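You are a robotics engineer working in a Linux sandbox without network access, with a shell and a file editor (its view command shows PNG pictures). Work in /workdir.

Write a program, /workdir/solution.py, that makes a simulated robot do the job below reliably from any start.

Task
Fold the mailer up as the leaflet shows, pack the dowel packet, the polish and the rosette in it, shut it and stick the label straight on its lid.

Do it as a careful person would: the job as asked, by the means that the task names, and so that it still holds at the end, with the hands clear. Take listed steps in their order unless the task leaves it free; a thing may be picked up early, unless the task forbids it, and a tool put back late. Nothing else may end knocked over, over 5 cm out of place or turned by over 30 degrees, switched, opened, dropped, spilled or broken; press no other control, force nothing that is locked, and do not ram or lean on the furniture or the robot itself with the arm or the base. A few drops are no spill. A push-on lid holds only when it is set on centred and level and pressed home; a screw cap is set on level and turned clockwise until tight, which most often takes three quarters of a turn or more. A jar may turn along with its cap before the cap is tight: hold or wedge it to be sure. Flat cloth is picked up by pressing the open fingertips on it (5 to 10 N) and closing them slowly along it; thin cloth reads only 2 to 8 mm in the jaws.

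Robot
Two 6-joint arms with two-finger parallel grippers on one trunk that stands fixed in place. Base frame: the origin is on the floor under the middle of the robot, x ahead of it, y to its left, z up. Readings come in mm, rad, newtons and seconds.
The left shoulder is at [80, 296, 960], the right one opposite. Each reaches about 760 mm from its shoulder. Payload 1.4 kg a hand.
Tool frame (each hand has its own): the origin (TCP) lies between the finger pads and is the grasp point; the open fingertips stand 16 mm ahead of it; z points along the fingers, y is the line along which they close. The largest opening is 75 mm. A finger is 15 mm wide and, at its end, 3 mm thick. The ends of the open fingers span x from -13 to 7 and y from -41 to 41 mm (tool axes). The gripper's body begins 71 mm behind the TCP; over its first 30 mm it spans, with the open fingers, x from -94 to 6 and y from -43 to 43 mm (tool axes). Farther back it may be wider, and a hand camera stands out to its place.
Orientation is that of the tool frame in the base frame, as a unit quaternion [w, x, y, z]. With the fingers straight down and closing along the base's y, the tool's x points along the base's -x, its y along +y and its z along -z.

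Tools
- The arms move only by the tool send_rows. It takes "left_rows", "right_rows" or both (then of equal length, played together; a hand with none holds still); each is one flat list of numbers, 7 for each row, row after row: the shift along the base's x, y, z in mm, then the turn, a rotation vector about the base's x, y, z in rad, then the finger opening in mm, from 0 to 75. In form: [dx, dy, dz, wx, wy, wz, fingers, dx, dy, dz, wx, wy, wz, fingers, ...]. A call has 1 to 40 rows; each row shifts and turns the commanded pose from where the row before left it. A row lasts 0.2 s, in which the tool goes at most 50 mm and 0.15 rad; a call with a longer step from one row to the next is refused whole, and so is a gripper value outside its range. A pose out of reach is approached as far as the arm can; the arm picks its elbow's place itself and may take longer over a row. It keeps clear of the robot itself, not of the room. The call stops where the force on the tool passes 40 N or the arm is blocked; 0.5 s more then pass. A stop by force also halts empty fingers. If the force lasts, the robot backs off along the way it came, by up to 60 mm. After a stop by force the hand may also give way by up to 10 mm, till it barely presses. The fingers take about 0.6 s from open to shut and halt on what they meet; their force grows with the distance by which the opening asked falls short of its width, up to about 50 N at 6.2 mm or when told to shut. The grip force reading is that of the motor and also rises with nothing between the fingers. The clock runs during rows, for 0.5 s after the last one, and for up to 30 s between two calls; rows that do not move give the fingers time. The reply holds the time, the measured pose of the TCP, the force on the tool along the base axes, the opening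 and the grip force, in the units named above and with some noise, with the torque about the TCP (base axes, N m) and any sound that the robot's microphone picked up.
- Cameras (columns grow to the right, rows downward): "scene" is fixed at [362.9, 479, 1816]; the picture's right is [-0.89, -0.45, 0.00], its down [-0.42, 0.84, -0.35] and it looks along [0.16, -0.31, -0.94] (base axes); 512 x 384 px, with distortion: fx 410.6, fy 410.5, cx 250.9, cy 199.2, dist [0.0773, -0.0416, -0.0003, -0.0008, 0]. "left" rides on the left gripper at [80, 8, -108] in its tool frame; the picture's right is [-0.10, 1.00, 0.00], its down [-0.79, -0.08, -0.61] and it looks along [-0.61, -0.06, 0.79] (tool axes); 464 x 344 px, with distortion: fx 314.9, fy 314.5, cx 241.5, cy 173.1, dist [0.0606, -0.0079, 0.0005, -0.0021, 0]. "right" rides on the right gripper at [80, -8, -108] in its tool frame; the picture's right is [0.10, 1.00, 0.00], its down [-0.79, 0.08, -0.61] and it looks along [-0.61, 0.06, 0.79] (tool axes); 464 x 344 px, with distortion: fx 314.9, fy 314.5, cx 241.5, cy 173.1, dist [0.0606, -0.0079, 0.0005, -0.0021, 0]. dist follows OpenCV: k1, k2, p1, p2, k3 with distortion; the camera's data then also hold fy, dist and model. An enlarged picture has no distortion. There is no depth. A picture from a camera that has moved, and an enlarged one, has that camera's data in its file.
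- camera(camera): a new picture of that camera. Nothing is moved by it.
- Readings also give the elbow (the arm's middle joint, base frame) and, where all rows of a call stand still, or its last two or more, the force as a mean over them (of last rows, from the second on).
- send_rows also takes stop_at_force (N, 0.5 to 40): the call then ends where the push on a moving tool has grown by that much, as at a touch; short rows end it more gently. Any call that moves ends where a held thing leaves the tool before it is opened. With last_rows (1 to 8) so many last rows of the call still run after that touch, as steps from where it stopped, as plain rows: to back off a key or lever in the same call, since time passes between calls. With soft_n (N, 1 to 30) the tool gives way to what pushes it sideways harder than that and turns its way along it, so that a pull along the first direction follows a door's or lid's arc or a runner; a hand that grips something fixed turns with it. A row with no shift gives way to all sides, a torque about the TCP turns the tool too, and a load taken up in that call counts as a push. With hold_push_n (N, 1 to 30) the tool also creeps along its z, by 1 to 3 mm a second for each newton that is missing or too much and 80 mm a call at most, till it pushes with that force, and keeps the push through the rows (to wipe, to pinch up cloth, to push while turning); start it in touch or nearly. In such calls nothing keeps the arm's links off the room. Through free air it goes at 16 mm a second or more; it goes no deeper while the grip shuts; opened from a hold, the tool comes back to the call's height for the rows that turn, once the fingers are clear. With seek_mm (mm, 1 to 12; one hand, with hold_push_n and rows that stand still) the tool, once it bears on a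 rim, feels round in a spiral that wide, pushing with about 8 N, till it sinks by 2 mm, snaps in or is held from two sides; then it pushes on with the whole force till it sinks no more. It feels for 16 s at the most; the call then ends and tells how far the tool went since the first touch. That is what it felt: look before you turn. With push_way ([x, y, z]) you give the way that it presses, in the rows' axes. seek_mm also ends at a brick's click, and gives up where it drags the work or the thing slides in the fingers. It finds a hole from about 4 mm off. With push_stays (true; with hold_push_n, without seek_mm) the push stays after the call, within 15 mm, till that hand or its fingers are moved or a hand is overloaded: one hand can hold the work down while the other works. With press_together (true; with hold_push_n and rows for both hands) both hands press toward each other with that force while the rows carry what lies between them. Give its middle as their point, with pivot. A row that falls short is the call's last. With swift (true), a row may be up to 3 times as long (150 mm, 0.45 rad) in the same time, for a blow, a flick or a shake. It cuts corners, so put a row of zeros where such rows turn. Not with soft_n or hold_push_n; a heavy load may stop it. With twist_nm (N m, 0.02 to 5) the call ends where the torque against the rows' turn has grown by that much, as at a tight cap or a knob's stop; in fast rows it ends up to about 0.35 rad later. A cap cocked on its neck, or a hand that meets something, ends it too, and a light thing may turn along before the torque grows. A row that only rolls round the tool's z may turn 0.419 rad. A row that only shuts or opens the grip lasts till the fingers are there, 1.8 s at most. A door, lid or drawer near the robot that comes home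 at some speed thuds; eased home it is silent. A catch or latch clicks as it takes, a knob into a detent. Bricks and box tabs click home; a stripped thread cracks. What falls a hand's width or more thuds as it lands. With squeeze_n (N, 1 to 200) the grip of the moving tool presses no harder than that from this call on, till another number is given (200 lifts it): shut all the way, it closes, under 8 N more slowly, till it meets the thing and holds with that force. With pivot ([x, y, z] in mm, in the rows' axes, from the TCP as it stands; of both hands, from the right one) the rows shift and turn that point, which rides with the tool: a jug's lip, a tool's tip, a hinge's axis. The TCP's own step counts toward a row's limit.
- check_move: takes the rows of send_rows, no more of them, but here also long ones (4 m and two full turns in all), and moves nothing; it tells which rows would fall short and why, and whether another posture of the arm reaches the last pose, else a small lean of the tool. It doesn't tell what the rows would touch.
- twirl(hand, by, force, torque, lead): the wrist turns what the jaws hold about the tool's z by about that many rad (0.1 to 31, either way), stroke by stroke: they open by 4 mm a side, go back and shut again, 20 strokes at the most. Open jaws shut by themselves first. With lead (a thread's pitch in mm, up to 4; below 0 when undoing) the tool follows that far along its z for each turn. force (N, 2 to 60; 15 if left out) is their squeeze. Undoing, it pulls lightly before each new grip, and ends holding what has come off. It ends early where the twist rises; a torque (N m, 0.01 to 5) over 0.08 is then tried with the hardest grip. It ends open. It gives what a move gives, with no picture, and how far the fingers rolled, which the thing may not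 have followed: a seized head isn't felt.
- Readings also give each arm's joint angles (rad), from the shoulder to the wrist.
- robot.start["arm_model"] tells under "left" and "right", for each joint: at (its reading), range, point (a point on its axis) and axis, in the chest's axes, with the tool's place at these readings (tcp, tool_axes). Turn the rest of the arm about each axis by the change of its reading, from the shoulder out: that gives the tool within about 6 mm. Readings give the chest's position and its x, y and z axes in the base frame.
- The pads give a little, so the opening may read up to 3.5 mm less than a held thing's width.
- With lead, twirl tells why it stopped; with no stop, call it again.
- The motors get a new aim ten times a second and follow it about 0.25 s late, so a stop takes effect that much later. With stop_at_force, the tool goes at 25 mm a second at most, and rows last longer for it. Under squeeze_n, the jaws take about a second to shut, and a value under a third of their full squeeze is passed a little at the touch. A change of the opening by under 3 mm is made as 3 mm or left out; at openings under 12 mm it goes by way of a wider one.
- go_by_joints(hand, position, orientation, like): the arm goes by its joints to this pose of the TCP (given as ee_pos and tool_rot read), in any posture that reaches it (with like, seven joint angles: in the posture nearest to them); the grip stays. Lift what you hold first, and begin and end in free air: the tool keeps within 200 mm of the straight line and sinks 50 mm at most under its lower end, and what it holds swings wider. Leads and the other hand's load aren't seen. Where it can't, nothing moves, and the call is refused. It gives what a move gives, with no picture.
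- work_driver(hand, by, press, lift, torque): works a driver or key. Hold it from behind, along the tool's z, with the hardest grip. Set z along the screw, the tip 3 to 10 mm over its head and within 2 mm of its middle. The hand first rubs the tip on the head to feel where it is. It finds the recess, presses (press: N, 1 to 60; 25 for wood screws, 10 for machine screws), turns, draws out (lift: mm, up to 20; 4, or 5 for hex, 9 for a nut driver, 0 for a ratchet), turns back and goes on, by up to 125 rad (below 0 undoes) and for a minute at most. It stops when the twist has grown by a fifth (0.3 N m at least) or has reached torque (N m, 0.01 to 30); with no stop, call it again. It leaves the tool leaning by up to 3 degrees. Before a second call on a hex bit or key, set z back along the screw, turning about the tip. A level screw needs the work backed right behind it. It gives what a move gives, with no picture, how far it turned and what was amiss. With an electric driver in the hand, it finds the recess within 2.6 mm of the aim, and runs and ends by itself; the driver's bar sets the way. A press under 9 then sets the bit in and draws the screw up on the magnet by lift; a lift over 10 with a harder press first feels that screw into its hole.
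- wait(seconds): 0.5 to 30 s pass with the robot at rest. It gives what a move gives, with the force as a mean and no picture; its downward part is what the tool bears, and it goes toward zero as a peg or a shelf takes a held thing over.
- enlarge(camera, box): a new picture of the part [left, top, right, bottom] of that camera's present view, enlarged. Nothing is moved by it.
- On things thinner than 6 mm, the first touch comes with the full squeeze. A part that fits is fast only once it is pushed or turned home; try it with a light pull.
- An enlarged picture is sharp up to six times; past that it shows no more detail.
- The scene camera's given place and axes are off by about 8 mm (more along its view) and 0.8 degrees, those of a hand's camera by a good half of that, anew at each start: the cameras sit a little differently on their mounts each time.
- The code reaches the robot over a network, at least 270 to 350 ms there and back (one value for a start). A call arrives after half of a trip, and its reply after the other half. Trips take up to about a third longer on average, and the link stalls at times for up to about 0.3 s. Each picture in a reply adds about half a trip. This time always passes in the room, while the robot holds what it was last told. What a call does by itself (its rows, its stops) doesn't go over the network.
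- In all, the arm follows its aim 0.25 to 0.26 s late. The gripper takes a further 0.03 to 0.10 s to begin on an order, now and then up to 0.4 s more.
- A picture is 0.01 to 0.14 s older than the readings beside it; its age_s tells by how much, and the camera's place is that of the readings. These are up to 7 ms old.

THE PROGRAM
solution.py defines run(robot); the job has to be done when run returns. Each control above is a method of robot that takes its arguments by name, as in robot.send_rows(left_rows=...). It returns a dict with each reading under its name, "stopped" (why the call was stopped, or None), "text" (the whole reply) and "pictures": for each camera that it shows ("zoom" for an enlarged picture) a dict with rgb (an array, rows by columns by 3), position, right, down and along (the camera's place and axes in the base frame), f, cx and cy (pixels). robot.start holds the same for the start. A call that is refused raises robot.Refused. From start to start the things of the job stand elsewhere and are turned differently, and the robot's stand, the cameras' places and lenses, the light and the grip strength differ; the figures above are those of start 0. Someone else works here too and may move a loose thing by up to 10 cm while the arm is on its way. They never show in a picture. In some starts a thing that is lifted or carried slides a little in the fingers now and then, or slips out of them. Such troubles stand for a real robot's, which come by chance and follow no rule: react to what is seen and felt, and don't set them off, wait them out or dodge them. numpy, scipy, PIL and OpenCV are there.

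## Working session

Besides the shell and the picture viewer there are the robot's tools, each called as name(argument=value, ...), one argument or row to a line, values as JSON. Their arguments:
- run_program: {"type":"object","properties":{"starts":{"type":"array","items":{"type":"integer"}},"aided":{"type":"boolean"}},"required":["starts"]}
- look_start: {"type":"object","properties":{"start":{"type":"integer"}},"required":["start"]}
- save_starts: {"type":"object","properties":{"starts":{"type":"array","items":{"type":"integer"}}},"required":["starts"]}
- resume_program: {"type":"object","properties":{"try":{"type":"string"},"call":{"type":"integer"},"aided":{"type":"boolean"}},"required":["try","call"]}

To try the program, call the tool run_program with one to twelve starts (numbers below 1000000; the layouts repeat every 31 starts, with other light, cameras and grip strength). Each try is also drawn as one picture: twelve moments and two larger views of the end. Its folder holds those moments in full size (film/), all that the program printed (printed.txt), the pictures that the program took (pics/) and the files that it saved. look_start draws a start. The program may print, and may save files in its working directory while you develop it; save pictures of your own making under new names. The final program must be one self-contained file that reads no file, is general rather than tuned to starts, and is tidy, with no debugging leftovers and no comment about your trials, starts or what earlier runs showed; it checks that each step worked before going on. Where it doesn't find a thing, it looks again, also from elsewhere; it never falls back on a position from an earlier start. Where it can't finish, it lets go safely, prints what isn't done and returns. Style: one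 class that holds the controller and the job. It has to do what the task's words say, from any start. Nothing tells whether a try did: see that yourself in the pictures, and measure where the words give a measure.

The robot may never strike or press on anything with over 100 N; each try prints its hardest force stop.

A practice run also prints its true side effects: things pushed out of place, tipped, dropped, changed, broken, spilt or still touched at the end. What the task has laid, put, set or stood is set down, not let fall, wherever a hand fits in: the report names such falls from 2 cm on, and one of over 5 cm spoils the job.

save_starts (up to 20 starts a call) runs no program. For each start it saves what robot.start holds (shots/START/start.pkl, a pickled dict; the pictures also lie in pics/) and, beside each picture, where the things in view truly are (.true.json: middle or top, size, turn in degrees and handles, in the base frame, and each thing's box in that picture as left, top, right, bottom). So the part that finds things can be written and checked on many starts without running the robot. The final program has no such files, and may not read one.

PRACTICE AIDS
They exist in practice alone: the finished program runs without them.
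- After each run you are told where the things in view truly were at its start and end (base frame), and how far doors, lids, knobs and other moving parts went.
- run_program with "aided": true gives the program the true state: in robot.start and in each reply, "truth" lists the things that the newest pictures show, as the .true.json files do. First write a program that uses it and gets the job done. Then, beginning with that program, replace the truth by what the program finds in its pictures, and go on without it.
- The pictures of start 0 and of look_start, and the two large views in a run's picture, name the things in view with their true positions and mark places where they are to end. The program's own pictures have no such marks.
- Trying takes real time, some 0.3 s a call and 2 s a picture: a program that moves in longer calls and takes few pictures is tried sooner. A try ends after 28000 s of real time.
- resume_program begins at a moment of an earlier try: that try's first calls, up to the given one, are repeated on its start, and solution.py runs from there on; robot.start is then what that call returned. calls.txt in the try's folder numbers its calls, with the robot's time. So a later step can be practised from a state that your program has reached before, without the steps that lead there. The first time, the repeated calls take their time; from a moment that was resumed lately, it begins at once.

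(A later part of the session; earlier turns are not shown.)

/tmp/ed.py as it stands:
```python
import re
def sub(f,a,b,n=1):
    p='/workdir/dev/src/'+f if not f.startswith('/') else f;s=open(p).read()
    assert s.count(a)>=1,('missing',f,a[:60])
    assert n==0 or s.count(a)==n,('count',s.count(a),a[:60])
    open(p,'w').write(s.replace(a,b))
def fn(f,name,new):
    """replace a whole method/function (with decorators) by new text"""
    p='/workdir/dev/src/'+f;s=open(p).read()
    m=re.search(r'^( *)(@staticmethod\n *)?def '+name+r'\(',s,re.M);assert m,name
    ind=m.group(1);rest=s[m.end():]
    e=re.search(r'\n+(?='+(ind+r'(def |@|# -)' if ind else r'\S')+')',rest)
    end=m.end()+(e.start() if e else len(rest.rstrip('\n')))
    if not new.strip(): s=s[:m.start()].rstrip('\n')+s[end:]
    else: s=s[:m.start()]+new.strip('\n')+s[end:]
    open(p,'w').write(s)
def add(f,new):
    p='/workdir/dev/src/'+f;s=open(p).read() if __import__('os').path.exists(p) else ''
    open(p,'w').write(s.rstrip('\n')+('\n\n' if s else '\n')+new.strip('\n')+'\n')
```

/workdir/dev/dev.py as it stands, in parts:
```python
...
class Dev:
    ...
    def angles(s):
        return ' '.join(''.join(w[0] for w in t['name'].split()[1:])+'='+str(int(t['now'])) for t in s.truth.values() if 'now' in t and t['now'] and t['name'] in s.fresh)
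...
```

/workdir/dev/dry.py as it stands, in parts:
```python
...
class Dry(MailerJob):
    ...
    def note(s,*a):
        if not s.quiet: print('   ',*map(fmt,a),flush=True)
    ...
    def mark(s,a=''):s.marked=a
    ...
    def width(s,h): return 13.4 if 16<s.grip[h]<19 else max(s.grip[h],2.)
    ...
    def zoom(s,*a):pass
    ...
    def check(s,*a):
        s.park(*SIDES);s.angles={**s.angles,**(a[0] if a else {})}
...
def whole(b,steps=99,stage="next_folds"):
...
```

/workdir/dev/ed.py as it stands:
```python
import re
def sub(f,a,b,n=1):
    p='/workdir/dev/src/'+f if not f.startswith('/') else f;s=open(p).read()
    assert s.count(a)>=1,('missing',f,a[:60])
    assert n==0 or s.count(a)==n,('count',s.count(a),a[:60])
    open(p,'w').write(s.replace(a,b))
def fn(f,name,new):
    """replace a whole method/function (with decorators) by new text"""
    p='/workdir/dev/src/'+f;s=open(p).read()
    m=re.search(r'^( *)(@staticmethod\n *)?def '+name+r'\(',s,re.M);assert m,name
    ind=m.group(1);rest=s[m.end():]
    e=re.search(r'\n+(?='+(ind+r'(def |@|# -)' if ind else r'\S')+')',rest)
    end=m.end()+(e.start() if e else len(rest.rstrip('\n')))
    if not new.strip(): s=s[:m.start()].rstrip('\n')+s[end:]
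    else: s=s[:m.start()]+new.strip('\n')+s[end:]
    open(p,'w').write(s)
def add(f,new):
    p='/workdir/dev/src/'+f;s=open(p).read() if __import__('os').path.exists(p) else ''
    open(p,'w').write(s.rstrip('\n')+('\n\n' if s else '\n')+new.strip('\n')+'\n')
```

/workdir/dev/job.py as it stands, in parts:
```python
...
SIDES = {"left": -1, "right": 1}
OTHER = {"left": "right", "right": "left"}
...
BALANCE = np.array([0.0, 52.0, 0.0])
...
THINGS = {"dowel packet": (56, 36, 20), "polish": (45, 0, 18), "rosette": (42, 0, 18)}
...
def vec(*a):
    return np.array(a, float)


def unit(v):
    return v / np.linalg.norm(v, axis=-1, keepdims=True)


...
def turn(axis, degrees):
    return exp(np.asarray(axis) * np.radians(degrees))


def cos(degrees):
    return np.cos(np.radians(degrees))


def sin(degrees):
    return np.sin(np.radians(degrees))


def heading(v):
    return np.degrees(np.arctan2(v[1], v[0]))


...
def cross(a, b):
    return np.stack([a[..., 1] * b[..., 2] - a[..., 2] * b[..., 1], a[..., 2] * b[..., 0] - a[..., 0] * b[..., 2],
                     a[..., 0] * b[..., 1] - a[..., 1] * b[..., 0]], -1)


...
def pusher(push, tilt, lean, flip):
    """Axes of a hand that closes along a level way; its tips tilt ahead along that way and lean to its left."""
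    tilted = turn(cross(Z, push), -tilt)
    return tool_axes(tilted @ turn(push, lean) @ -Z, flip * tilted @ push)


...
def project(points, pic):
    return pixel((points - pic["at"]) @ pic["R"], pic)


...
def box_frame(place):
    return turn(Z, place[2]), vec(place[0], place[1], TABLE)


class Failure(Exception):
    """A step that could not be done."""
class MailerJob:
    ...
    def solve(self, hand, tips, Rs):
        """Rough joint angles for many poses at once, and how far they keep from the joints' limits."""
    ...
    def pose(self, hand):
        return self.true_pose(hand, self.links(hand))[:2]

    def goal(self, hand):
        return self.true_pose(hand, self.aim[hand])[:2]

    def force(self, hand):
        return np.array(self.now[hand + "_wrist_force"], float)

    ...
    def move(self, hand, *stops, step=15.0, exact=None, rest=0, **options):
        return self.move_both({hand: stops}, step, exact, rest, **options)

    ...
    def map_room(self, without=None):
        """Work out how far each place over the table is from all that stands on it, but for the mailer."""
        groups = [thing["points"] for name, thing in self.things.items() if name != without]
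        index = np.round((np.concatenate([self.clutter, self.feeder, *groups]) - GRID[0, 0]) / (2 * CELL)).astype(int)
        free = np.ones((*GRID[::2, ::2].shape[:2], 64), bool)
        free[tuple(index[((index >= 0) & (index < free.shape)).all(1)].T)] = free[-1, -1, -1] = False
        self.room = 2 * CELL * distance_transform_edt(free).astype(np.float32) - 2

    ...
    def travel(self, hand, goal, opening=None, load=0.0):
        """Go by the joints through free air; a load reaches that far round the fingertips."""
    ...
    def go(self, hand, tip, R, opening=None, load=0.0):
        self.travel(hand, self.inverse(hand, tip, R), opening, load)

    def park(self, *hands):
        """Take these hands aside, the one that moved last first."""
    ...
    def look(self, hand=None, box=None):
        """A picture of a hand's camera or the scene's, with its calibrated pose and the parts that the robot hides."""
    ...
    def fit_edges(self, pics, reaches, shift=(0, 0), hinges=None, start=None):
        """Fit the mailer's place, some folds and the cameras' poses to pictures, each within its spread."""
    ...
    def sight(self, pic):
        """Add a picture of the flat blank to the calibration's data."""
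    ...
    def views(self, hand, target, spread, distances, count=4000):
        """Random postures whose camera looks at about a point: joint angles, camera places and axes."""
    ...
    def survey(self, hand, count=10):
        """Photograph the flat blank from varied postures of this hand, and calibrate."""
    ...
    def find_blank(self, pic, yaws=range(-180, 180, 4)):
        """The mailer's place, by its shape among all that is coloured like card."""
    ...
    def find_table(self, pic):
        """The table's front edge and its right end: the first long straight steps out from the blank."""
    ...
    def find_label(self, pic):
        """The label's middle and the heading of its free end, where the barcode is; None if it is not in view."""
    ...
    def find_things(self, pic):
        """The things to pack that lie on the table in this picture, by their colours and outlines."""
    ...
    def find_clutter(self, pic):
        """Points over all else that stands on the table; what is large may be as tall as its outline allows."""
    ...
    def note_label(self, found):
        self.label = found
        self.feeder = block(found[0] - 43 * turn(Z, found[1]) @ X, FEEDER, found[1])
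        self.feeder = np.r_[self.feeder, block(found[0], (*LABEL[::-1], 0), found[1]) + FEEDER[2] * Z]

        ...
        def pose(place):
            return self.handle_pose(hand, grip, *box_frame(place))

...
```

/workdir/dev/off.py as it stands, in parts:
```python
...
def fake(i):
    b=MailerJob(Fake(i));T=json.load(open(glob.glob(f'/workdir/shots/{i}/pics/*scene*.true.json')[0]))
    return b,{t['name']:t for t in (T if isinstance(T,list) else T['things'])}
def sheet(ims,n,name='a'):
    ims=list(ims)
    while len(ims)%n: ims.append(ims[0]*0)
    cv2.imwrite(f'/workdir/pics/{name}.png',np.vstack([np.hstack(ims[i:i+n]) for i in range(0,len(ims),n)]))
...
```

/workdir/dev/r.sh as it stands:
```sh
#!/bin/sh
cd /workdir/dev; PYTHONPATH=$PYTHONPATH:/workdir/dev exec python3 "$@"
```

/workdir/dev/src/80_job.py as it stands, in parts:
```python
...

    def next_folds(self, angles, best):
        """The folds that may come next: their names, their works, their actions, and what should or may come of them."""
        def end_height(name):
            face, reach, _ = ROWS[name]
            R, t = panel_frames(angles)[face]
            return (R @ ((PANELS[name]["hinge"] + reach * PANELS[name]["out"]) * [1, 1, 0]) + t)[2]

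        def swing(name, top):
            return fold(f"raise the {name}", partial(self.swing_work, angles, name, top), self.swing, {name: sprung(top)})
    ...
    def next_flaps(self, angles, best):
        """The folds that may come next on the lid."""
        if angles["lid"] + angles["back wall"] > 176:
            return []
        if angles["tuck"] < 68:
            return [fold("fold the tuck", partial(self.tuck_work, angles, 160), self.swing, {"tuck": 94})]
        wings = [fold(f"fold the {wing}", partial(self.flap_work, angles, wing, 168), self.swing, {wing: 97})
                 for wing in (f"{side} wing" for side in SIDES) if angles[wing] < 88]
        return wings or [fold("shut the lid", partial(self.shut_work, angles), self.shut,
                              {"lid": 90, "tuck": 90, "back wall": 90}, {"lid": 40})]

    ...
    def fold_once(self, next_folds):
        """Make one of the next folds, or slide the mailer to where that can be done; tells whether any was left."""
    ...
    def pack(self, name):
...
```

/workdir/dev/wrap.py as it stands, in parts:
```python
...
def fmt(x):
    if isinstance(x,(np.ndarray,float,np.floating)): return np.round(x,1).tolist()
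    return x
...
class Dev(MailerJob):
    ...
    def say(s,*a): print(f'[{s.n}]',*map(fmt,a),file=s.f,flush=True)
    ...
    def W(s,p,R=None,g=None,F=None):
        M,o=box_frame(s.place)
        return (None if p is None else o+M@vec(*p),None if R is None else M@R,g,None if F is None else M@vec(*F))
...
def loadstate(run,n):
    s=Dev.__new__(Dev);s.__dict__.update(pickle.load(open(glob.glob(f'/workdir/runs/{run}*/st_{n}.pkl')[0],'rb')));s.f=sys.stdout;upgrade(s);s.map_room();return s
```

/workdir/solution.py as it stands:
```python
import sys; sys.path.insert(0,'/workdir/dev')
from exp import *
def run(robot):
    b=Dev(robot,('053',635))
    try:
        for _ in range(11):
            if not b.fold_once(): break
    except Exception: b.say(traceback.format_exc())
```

```bash
cd /workdir/runs; cat 036*/solution.py | cut -c1-250; grep -l "survey" */solution.py; cat $(grep -l "survey" */solution.py | tail -1) | cut -c1-250; cat $(dirname $(grep -l "survey" */solution.py | tail -1))/log.txt | head -20 | cut -c1-200
```

```text
import sys; sys.path.insert(0,'/workdir/dev')
from wrap import *
def run(robot):
    b=Dev(robot,('024',49));b.end=-1000;b.label=None;b.feeder=None;b.things={};b.clutter=np.zeros((0,3))
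    try:
        pic=b.look();b.find_table(pic);b.note_label(b.find_label(pic));b.things=b.find_things(pic);b.find_clutter(pic)
        b.say(b.edge,b.end,b.label[0],b.label[1],{n:fmt(t['middle']) for n,t in b.things.items()},len(b.clutter),b.place,b.tplace())
        t=time.time()
        A=dict(b.angles);works=[b.scoop_work(A,'back wall'),b.swing_work({**A,'back wall':14},'back wall',166)]
        places,costs,leg=b.routes();b.say('routes',len(places),time.time()-t)
        i=b.best_place(works,places,costs);b.say('best',places[i],costs[i],time.time()-t)
        hand,grip,path,last=leg(i);b.say(hand,grip['R'],path,last);b.mark()
        b.slide(hand,grip,path);b.peek();b.check();b.mark()
    except Exception: b.say(traceback.format_exc())
008_start20/solution.py
009_start20/solution.py
019_start20/solution.py
020_start20/solution.py
021_start20/solution.py
022_start20/solution.py
024_start20/solution.py
import sys; sys.path.insert(0,'/workdir/dev')
from wrap import *
def run(robot):
    b=Dev(robot);b.verbose=1
    b.park('left','right')
    pic=b.look()
    b.place=truepose(b.truth.values());b.say('true',b.place);b.edge=250
    b.clutter=np.concatenate([block(t['centre'],t['size'],t['yaw'],*t['foot_top_z']) for t in b.truth.values() if t['name'] in('label feeder','polish','rosette','dowel packet')])
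    b.say(b.sight(b.snap('s',(0,70,0),600)))
    for h in SIDES:
        t=time.time();b.say(h,b.survey(h),time.time()-t,b.place,h in b.apex);b.adrift.add(h);b.park(h)
    for h in SIDES: b.say(h,b.fix[h]/ARM_ERRORS)
    b.verbose=0;b.mark('cal')
[1] lag l 35 [-0.0, -0.9, 0.4, 0.8, 0.8, -0.7] cart [-5.2, -3.2, 3.1] model [-0.1, 0.2, -0.0] q [-62.0, 11.0, 92.0, 78.0, 91.0, 1.0]
[2] lag r 25 [-0.2, -0.1, -1.4, 1.1, 0.5, -0.7] cart [-1.9, -2.4, 6.2] model [0.5, 0.3, 0.1] q [-62.0, 13.0, 92.0, 78.0, 91.0, 1.0]
[3] true [452.5, 93.5, -107.6]
[4] s  | in ([456.0, 92.0, 743.0], -108.0)
[4] True
[5] lag l 29 [-0.1, 1.1, 1.1, -1.1, -0.8, -0.8] cart [-2.9, -0.0, -10.6] model [-0.3, -0.2, -0.4] q [28.0, 16.0, 102.0, 50.0, 85.0, -5.0]
[7] lag l 13 [0.1, 1.2, -0.8, 0.5, 1.1, -0.8] cart [2.4, 1.4, -4.1] model [0.3, -0.0, -0.1] q [47.0, 47.0, 61.0, 76.0, 97.0, -34.0]
[9] lag l 13 [0.2, -1.8, 1.0, -1.3, 1.6, -1.2] cart [2.5, -2.0, 12.4] model [0.1, -0.1, -0.1] q [62.0, 36.0, 102.0, 39.0, 129.0, -87.0]
[11] lag l 15 [-0.9, -0.8, 1.4, -1.7, -1.2, 0.5] cart [-1.1, 1.5, -1.2] model [0.2, -0.6, 0.2] q [21.0, -6.0, 148.0, 7.0, 92.0, -67.0]
[13] lag l 25 [-0.5, 1.8, -1.9, 1.1, -1.3, -0.8] cart [1.8, 0.4, -6.5] model [0.0, -0.3, -0.3] q [4.0, 52.0, 60.0, 56.0, 72.0, -106.0]
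[15] lag l 40 [-0.3, -1.7, 1.1, -1.1, -1.2, 1.7] cart [1.8, -1.5, 8.6] model [0.1, 0.2, 0.1] q [-10.0, 32.0, 101.0, 39.0, 64.0, 30.0]
[16] lag l 6 [-0.3, -1.4, 0.6, -0.6, -1.2, 1.2] cart [2.5, -0.8, 8.6] model [0.2, -0.1, -0.1] q [-12.0, 29.0, 107.0, 36.0, 63.0, 49.0]
[18] lag l 15 [0.6, -0.9, 0.9, -0.7, 1.2, 1.1] cart [-1.2, -0.1, -2.0] model [0.1, -0.3, 0.0] q [-4.0, -14.0, 141.0, 33.0, 69.0, 60.0]
[20] lag l 19 [0.4, 0.9, -1.3, 0.9, 1.1, 1.0] cart [3.3, -1.6, 0.8] model [0.4, 0.3, 0.0] q [50.0, 12.0, 107.0, 60.0, 102.0, 94.0]
[22] lag l 14 [-0.4, 1.3, -1.2, 0.5, -0.9, 0.9] cart [1.8, -1.4, -4.1] model [-0.4, 0.0, -0.1] q [47.0, 44.0, 63.0, 75.0, 90.0, 101.0]
[24] lag l 15 [-0.0, 1.1, -0.2, -1.3, -1.6, -0.6] cart [1.8, -2.0, -4.3] model [0.1, 0.2, 0.1] q [4.0, 63.0, 53.0, 63.0, 43.0, 69.0]
[25] left (10, np.float64(36.91746254597079)) 45.5 [462.0, 94.2, -108.3] True
[26] lag l 23 [-0.1, -1.0, 0.7, 0.6, 1.1, -0.9] cart [-6.7, -3.4, 2.5] model [-0.1, 0.2, -0.0] q [-65.0, 10.0, 94.0, 78.0, 90.0, 5.0]
[28] lag r 32 [0.2, 0.9, 0.4, -0.7, -0.7, -0.8] cart [-2.4, 2.7, -7.0] model [-0.0, -0.2, -0.2] q [37.0, 14.0, 123.0, 11.0, 86.0, -89.0]
[30] lag r 11 [0.3, 1.0, -1.0, 1.2, 1.3, 1.4] cart [-0.2, -0.7, -1.0] model [0.2, 0.1, -0.1] q [56.0, 20.0, 101.0, 39.0, 117.0, -26.0]
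```

```bash
cd /workdir/dev; cat > /tmp/v.py <<'EOF'
from off import *
ims=[]
for i in (0,5,6,10,14,20,17,28):
    b,T=fake(i);pic=b.look();c=T.get('label',T['label feeder'])['centre'];u,v=project(vec(*c),pic).astype(int)
    im=cv2.copyMakeBorder(pic['rgb'][:,:,::-1],60,60,60,60,0)[v+10:v+110,u+10:u+110];ims.append(cv2.resize(im,None,fx=4,fy=4,interpolation=cv2.INTER_CUBIC))
    if i==20: print(T['label'],T['label feeder'])
sheet(ims,4)
EOF
./r.sh /tmp/v.py
```

```text
Traceback (most recent call last):
  File "/tmp/v.py", line 4, in <module>
    b,T=fake(i);pic=b.look();c=T.get('label',T['label feeder'])['centre'];u,v=project(vec(*c),pic).astype(int)
                                             ~^^^^^^^^^^^^^^^^
KeyError: 'label feeder'
```

View /workdir/pics/a.png

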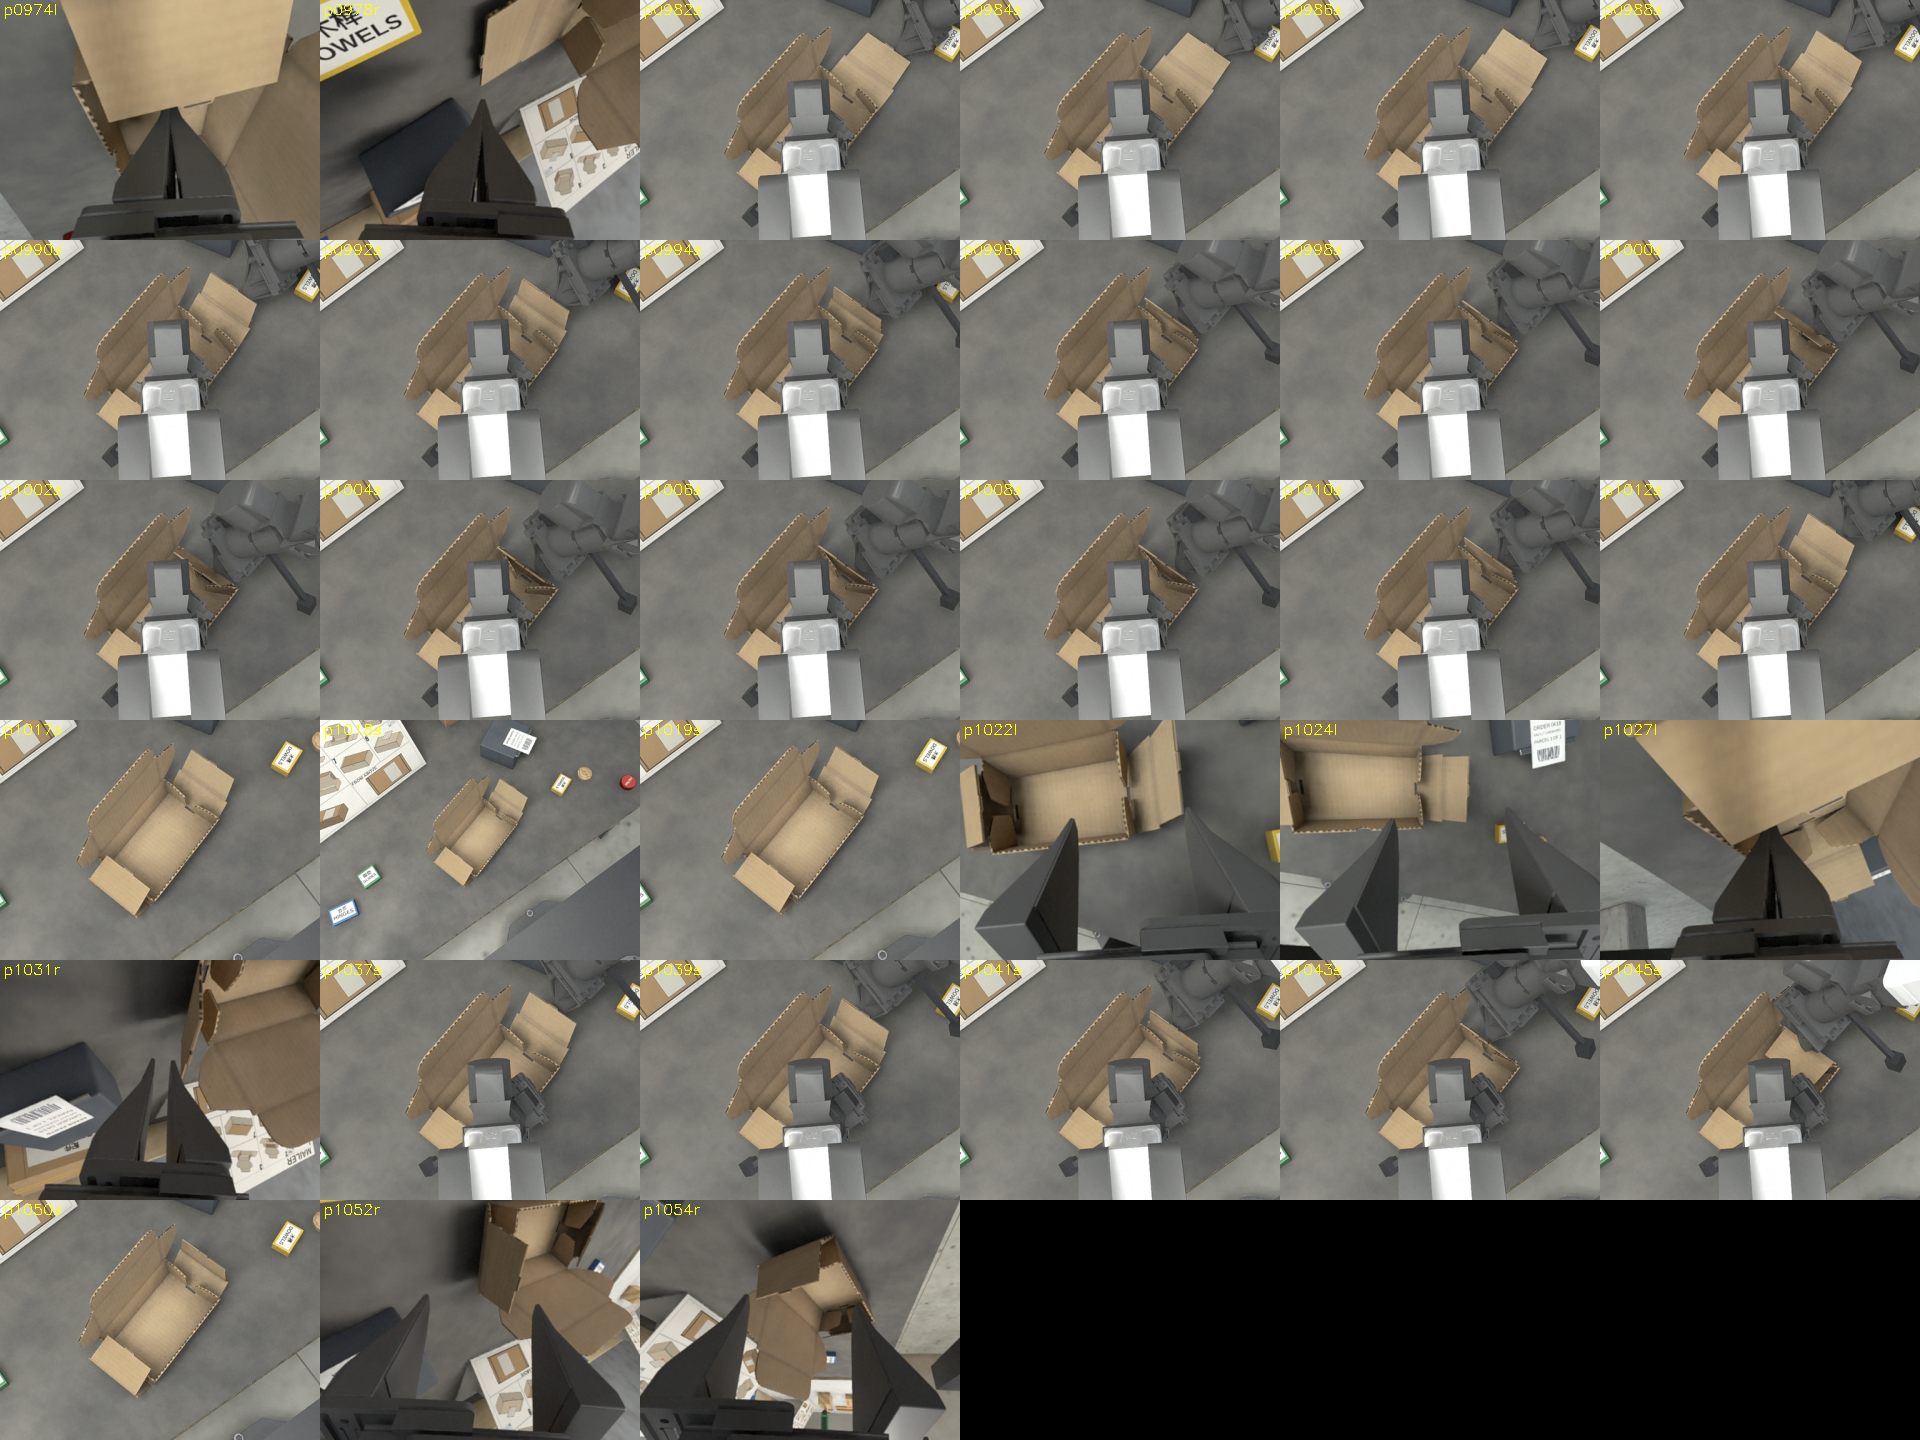

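```bash
cd /workdir/dev; cat > /tmp/e.py <<'EOF'
from ed import *
sub('80_job.py','    def next_folds(','''    def look_round(self):
        """Find the table, the label, the things to pack and all else that is in the way."""
        pic = self.look()
        self.find_table(pic)
        found = self.find_label(pic)
        if found:
            self.note_label(found)
        self.things = self.find_things(pic)
        self.find_clutter(pic)

    def get_ready(self):
        """Find all things, and calibrate both arms and all cameras on the flat blank."""
        self.park(*SIDES)
        self.place = self.find_blank(self.look())
        if self.place is None:
            raise Failure("the blank cannot be found")
        M, origin = box_frame(self.place)
        pic = self.zoom(origin + M @ BALANCE, 640)
        self.place = self.fit_edges([pic], (20, 14, 9, 6, 3, 2), (15, 5))["place"]
        self.note("sight", self.sight(pic), self.place)
        self.look_round()
        for hand in SIDES:
            self.note("survey", hand, *self.survey(hand), hand in self.apex)
            self.park(hand)
        self.look_round()
        self.check()

    def next_folds(''')
EOF
./r.sh /tmp/e.py && sh build.sh; cat > exp2.py <<'EOF'
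from exp import *
def report(b):
    b.say('room',b.edge,b.end,b.label and (fmt(b.label[0]),round(b.label[1],1)),{n:(fmt(t['middle']),t['yaw']) for n,t in b.things.items()},len(b.clutter))
    b.say('true',{n:(t['centre'],t['yaw']) for n,t in b.truth.items() if n in (*THINGS,'label')})
def labeltest(b,h='right',tilt=52,d=14):
    def shot(tag,p,w=260):
        b.zoom(p,w);b.say(tag,b.truth.get('label') if 'label' in b.fresh else None,'tip',b.pose(h)[0],'F',b.force(h),'g',b.width(h))
    def side(p):
        o=OTHER[h];pic=b.look(o);u,v=project(p,pic);u=np.clip(u,90,370);v=np.clip(v,70,270);b.look(o,(u-90,v-67,u+90,v+67))
    def stand(p,look):
        o=OTHER[h];q,eyes,Rs=b.views(o,p,5,(260,380),20000);i=np.argmax(Rs[:,:,2]@look);b.travel(o,q[i],75)
    q,_,Rs=b.views(h,b.label[0],10,(200,260));b.travel(h,q[np.argmin(Rs[:,2,2])],75);pic=b.look(h);f=b.find_label(pic);b.say('near',f,b.truth.get('label'))
    if f: b.note_label(f)
    c,yaw=b.label;e=-turn(Z,yaw)@X
    b.feeder=np.zeros((0,3));b.map_room()
    tip=c-(40-d)*e
    flip=max((1,-1),key=lambda f:b.solve(h,tip,pusher(e,tilt,0,f))[1]);R=pusher(e,tilt,0,flip);b.say('flip',flip)
    b.go(h,tip-45*e+45*Z,R,34)
    try: stand(tip+20*e,unit(vec(.3,-1,-.2)))
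    except Exception: b.say(traceback.format_exc())
    b.move(h,(tip-30*e,),exact=2);shot('before',c)
    b.move(h,(tip,),step=8,exact=1.5);shot('round',c);side(tip)
    b.move(h,(None,None,0),rest=3);shot('closed',c);side(tip);b.mark('gripped')
    for s in (45,65,85):
        b.move(h,(c-40*e+s*e+(s-d)*(-e*cos(45)+Z*sin(45)),),step=5);shot(f'peel {s}',c);side(tip+20*e+20*Z)
    b.move(h,(b.goal(h)[0]+35*Z,),step=8);shot('up',c+60*Z);side(b.goal(h)[0]);b.mark('peeled')
    b.park(OTHER[h])
    far=b.W((0,0,3))[0];e=unit((far-b.chain[h]['foot'])*[1,1,0]);far=far+30*e;R=pusher(e,tilt,0,flip);L=80-d;a=90-tilt
    b.say('target centre',far-40*e,heading(e))
    b.go(h,far+L*(-e*cos(a)+Z*sin(a))+45*Z,R,load=60)
    try: stand(far-40*e+20*Z,unit(-cross(Z,e)-.2*Z))
    except Exception: b.say(traceback.format_exc())
    b.move(h,(far+L*(-e*cos(a)+Z*sin(a))+15*Z,),exact=1.5);shot('hover',far-40*e);side(far-40*e)
    for k in (a,a*.6,a*.3,3):
        b.move(h,(far+L*(-e*cos(k)+Z*sin(k)),),step=5,exact=2 if k>5 else None);shot(f'lay {k}',far-40*e);side(far-40*e)
    b.mark('laid')
    t=b.goal(h)[0];b.move(h,(t+flip*R[:,1]*8,None,16),step=3,rest=2);shot('open',far-40*e);side(far-40*e)
    for back in (12,30):
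        b.move(h,(t+flip*R[:,1]*8-back*e,),step=3);shot(f'back {back}',far-40*e);side(far-40*e)
    b.move(h,(t-50*e+50*Z,));shot('away',far-40*e);side(far-40*e);b.mark('left')
EOF
cat > ../solution.py <<'EOF'
import sys; sys.path.insert(0,'/workdir/dev')
from exp2 import *
def run(robot):
    fresh=robot.start['time']<5
    b=Dev(robot,None if fresh else ('069',886))
    try:
        if fresh:
            b.get_ready();report(b);b.mark('ready');labeltest(b)
        else:
            for _ in range(3):
                if not b.fold_once(b.next_folds): break
            if b.next_folds(b.angles,b.best): return
            for n in THINGS: b.pack(n);b.mark('packed')
            for _ in range(7):
                b.watching=b.angles['right wing']>80
                if not b.fold_once(b.next_flaps) or b.tries['shut the lid']: break
    except Exception: b.say(traceback.format_exc())
EOF
cat > /tmp/d.py <<'EOF'
from dry import *
b=Dry(loadstate('069',886),quiet=True)
whole(b)
for n in THINGS:
    t=time.time();b.pack(n);print(n,time.time()-t)
whole(b,9,'next_flaps')
EOF
time ./r.sh /tmp/d.py 2>&1 | cut -c1-220
```

```text
  rtrow:r -9  | 119s cpu 4
dowel packet 17.68737816810608
polish 2.4232380390167236
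rosette 2.246065616607666
 @1[393, -4, -96]  ftt:r 12  ftlw:l 12  ftrw:r 9  stl:r 15  | 612s cpu 12
real	0m39.641s
user	0m36.243s
sys	0m0.780s
```

```bash
cd /workdir; ls; ls dev dev/src; wc -l dev/src/*.py solution.py; tail -30 solution.py
```

```text
dev
pics
runs
shots
solution.py
start0
state
dev:
__pycache__
base.py
build.sh
cal1.py
cal2.py
cal3.py
cal4.py
dev.py
dry.py
ed.py
exp.py
exp2.py
f.sh
job.py
l.sh
lag.py
latch.py
layouts.pkl
lib.py
mont.py
off.py
r.sh
rect.py
src
tip.py
vis.py
vis2.py
wrap.py

dev/src:
10_head.py
20_arm.py
30_vision.py
40_find.py
45_inspect.py
50_plan.py
60_fold.py
70_do.py
80_job.py
   422 dev/src/10_head.py
   360 dev/src/20_arm.py
   248 dev/src/30_vision.py
   126 dev/src/40_find.py
   120 dev/src/45_inspect.py
   215 dev/src/50_plan.py
   257 dev/src/60_fold.py
   214 dev/src/70_do.py
   164 dev/src/80_job.py
    17 solution.py
  2143 total
import sys; sys.path.insert(0,'/workdir/dev')
from exp2 import *
def run(robot):
    fresh=robot.start['time']<5
    b=Dev(robot,None if fresh else ('069',886))
    try:
        if fresh:
            b.get_ready();report(b);b.mark('ready');labeltest(b)
        else:
            for _ in range(3):
                if not b.fold_once(b.next_folds): break
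            if b.next_folds(b.angles,b.best): return
            for n in THINGS: b.pack(n);b.mark('packed')
            for _ in range(7):
                b.watching=b.angles['right wing']>80
                if not b.fold_once(b.next_flaps) or b.tries['shut the lid']: break
    except Exception: b.say(traceback.format_exc())
```

run_program(
  starts=[20],
  aided=true,
)

```text
start 20: the program ran to its end; ended at 275 s after 124 calls; force stops 0; side effects: none; picture: runs/070_start20/film.png
truly, at the start (base frame, mm): mailer middle [453.0, 93.0, 741.0], turned -108.0 degrees; dowel packet middle [427.0, -198.0, 750.0], turned 113.0 degrees; mailer inside top [456.0, 92.0, 743.0], turned -108.0 degrees; polish middle [323.0, -365.0, 749.0], turned -75.0 degrees; rosette middle [418.0, -281.0, 749.0], turned 3.0 degrees; label middle [587.0, -159.0, 815.0], turned -59.0 degrees; mailer right front ear middle [346.0, 10.0, 741.0], turned to -0.0 degrees (shut 90.0, open 0.0); mailer front wall middle [378.0, 117.0, 741.0], turned to 0.0 degrees (shut 90.0, open 0.0); mailer right outer wall middle [416.0, -21.0, 741.0], turned to -0.0 degrees (shut 90.0, open 0.0); mailer right wall top middle [407.0, -49.0, 741.0], turned to -0.0 degrees (shut 90.0, open 0.0); mailer right inner wall middle [398.0, -77.0, 741.0], turned to 0.0 degrees (shut 90.0, open 0.0); mailer left front ear middle [413.0, 224.0, 741.0], turned to -0.0 degrees (shut 90.0, open 0.0); mailer right back ear middle [492.0, -37.0, 741.0], turned to 0.0 degrees (shut 90.0, open 0.0); mailer back wall middle [527.0, 70.0, 741.0], turned to -0.0 degrees (shut 90.0, open 0.0); mailer left outer wall middle [489.0, 208.0, 741.0], turned to -0.0 degrees (shut 90.0, open 0.0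); label feeder middle [624.0, -137.0, 777.0], turned -59.0 degrees
truly, at the end (base frame, mm): mailer middle [451.0, 94.0, 742.0], turned -108.0 degrees; dowel packet middle [427.0, -198.0, 750.0], turned 113.0 degrees; mailer inside top [455.0, 92.0, 743.0], turned -108.0 degrees; polish middle [323.0, -365.0, 749.0], turned -75.0 degrees; rosette middle [418.0, -281.0, 749.0], turned 3.0 degrees; label middle [448.0, 88.0, 743.0], turned -46.0 degrees; mailer right front ear middle [344.0, 10.0, 742.0], turned to 0.0 degrees (shut 90.0, open 0.0); mailer right outer wall middle [414.0, -21.0, 742.0], turned to 0.0 degrees (shut 90.0, open 0.0); mailer right wall top middle [405.0, -49.0, 742.0], turned to -0.0 degrees (shut 90.0, open 0.0); mailer front wall middle [377.0, 117.0, 742.0], turned to 0.0 degrees (shut 90.0, open 0.0); mailer right inner wall middle [396.0, -77.0, 742.0], turned to -0.0 degrees (shut 90.0, open 0.0); mailer right back ear middle [490.0, -37.0, 742.0], turned to 0.0 degrees (shut 90.0, open 0.0); mailer left front ear middle [412.0, 224.0, 742.0], turned to 0.0 degrees (shut 90.0, open 0.0); mailer back wall middle [525.0, 70.0, 742.0], turned to -0.0 degrees (shut 90.0, open 0.0); mailer left outer wall middle [487.0, 208.0, 742.0], turned to 0.0 degrees (shut 90.0, open 0.0); mailer left wall top middle [496.0, 236.0, 742.0], turned to -0.0 degrees (shut 90.0, open 0.0)
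truly, parts that move: mailer right front ear turns from 90 (shut) to 0 (open) degrees: -0 at the start, -0 to -0 on the way, 0 at the end; mailer front wall turns from 90 (shut) to 0 (open) degrees: 0 at the start, 0 to 0 on the way, 0 at the end; mailer right outer wall turns from 90 (shut) to 0 (open) degrees: -0 at the start, -0 to -0 on the way, 0 at the end; mailer right wall top turns from 90 (shut) to 0 (open) degrees: -0 at the start, -0 to -0 on the way, -0 at the end; mailer right inner wall turns from 90 (shut) to 0 (open) degrees: 0 at the start, 0 to 0 on the way, -0 at the end; mailer left front ear turns from 90 (shut) to 0 (open) degrees: -0 at the start, -0 to -0 on the way, 0 at the end; mailer right back ear turns from 90 (shut) to 0 (open) degrees: 0 at the start, 0 to 0 on the way, 0 at the end; mailer back wall turns from 90 (shut) to 0 (open) degrees: -0 at the start, -0 to -0 on the way, -0 at the end
```

resume_program(
  try="069_start20",
  call=886,
  aided=true,
)

```text
start 20: the program ran to its end; ended at 2906 s after 99 calls; force stops 0; side effects: none; picture: runs/071_start20/film.png
truly, at the start (base frame, mm): mailer middle [453.0, 93.0, 741.0], turned -108.0 degrees; dowel packet middle [427.0, -198.0, 750.0], turned 113.0 degrees; mailer inside top [456.0, 92.0, 743.0], turned -108.0 degrees; polish middle [323.0, -365.0, 749.0], turned -75.0 degrees; rosette middle [418.0, -281.0, 749.0], turned 3.0 degrees; label middle [587.0, -159.0, 815.0], turned -59.0 degrees; mailer right front ear middle [346.0, 10.0, 741.0], turned to -0.0 degrees (shut 90.0, open 0.0); mailer front wall middle [378.0, 117.0, 741.0], turned to 0.0 degrees (shut 90.0, open 0.0); mailer right outer wall middle [416.0, -21.0,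 741.0], turned to -0.0 degrees (shut 90.0, open 0.0); mailer right wall top middle [407.0, -49.0, 741.0], turned to -0.0 degrees (shut 90.0, open 0.0); mailer right inner wall middle [398.0, -77.0, 741.0], turned to 0.0 degrees (shut 90.0, open 0.0); mailer left front ear middle [413.0, 224.0, 741.0], turned to -0.0 degrees (shut 90.0, open 0.0); mailer right back ear middle [492.0, -37.0, 741.0], turned to 0.0 degrees (shut 90.0, open 0.0); mailer back wall middle [527.0, 70.0, 741.0], turned to -0.0 degrees (shut 90.0, open 0.0); mailer left outer wall middle [489.0, 208.0, 741.0], turned to -0.0 degrees (shut 90.0, open 0.0); label feeder middle [624.0, -137.0, 777.0], turned -59.0 degrees
truly, at the end (base frame, mm): mailer middle [458.0, 144.0, 741.0], turned -111.0 degrees; dowel packet middle [427.0, -198.0, 750.0], turned 113.0 degrees; mailer inside top [462.0, 142.0, 743.0], turned -111.0 degrees; polish middle [323.0, -365.0, 749.0], turned -75.0 degrees; rosette middle [418.0, -281.0, 749.0], turned 3.0 degrees; label middle [587.0, -159.0, 815.0], turned -59.0 degrees; hinge packet middle [455.0, 485.0, 749.0], turned -98.0 degrees; glide packet middle [500.0, 390.0, 750.0], turned -86.0 degrees
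truly, parts that move: mailer right front ear turns from 90 (shut) to 0 (open) degrees: -0 at the start, -0 to 102.5 on the way, 91.4 at the end; mailer front wall turns from 90 (shut) to 0 (open) degrees: 0 at the start, 0 to 92.7 on the way, 89 at the end; mailer right outer wall turns from 90 (shut) to 0 (open) degrees: -0 at the start, -0 to 91.7 on the way, 90.5 at the end; mailer right wall top turns from 90 (shut) to 0 (open) degrees: -0 at the start, -28.8 to 103.8 on the way, -5.3 at the end; mailer right inner wall turns from 90 (shut) to 0 (open) degrees: 0 at the start, -1.5 to 105 on the way, 53.4 at the end; mailer left front ear turns from 90 (shut) to 0 (open) degrees: -0 at the start, -0 to 95.4 on the way, 89.4 at the end; mailer right back ear turns from 90 (shut) to 0 (open) degrees: 0 at the start, 0 to 101 on the way, 91.3 at the end; mailer back wall turns from 90 (shut) to 0 (open) degrees: -0 at the start, -0 to 89 on the way, 88.6 at the end
```

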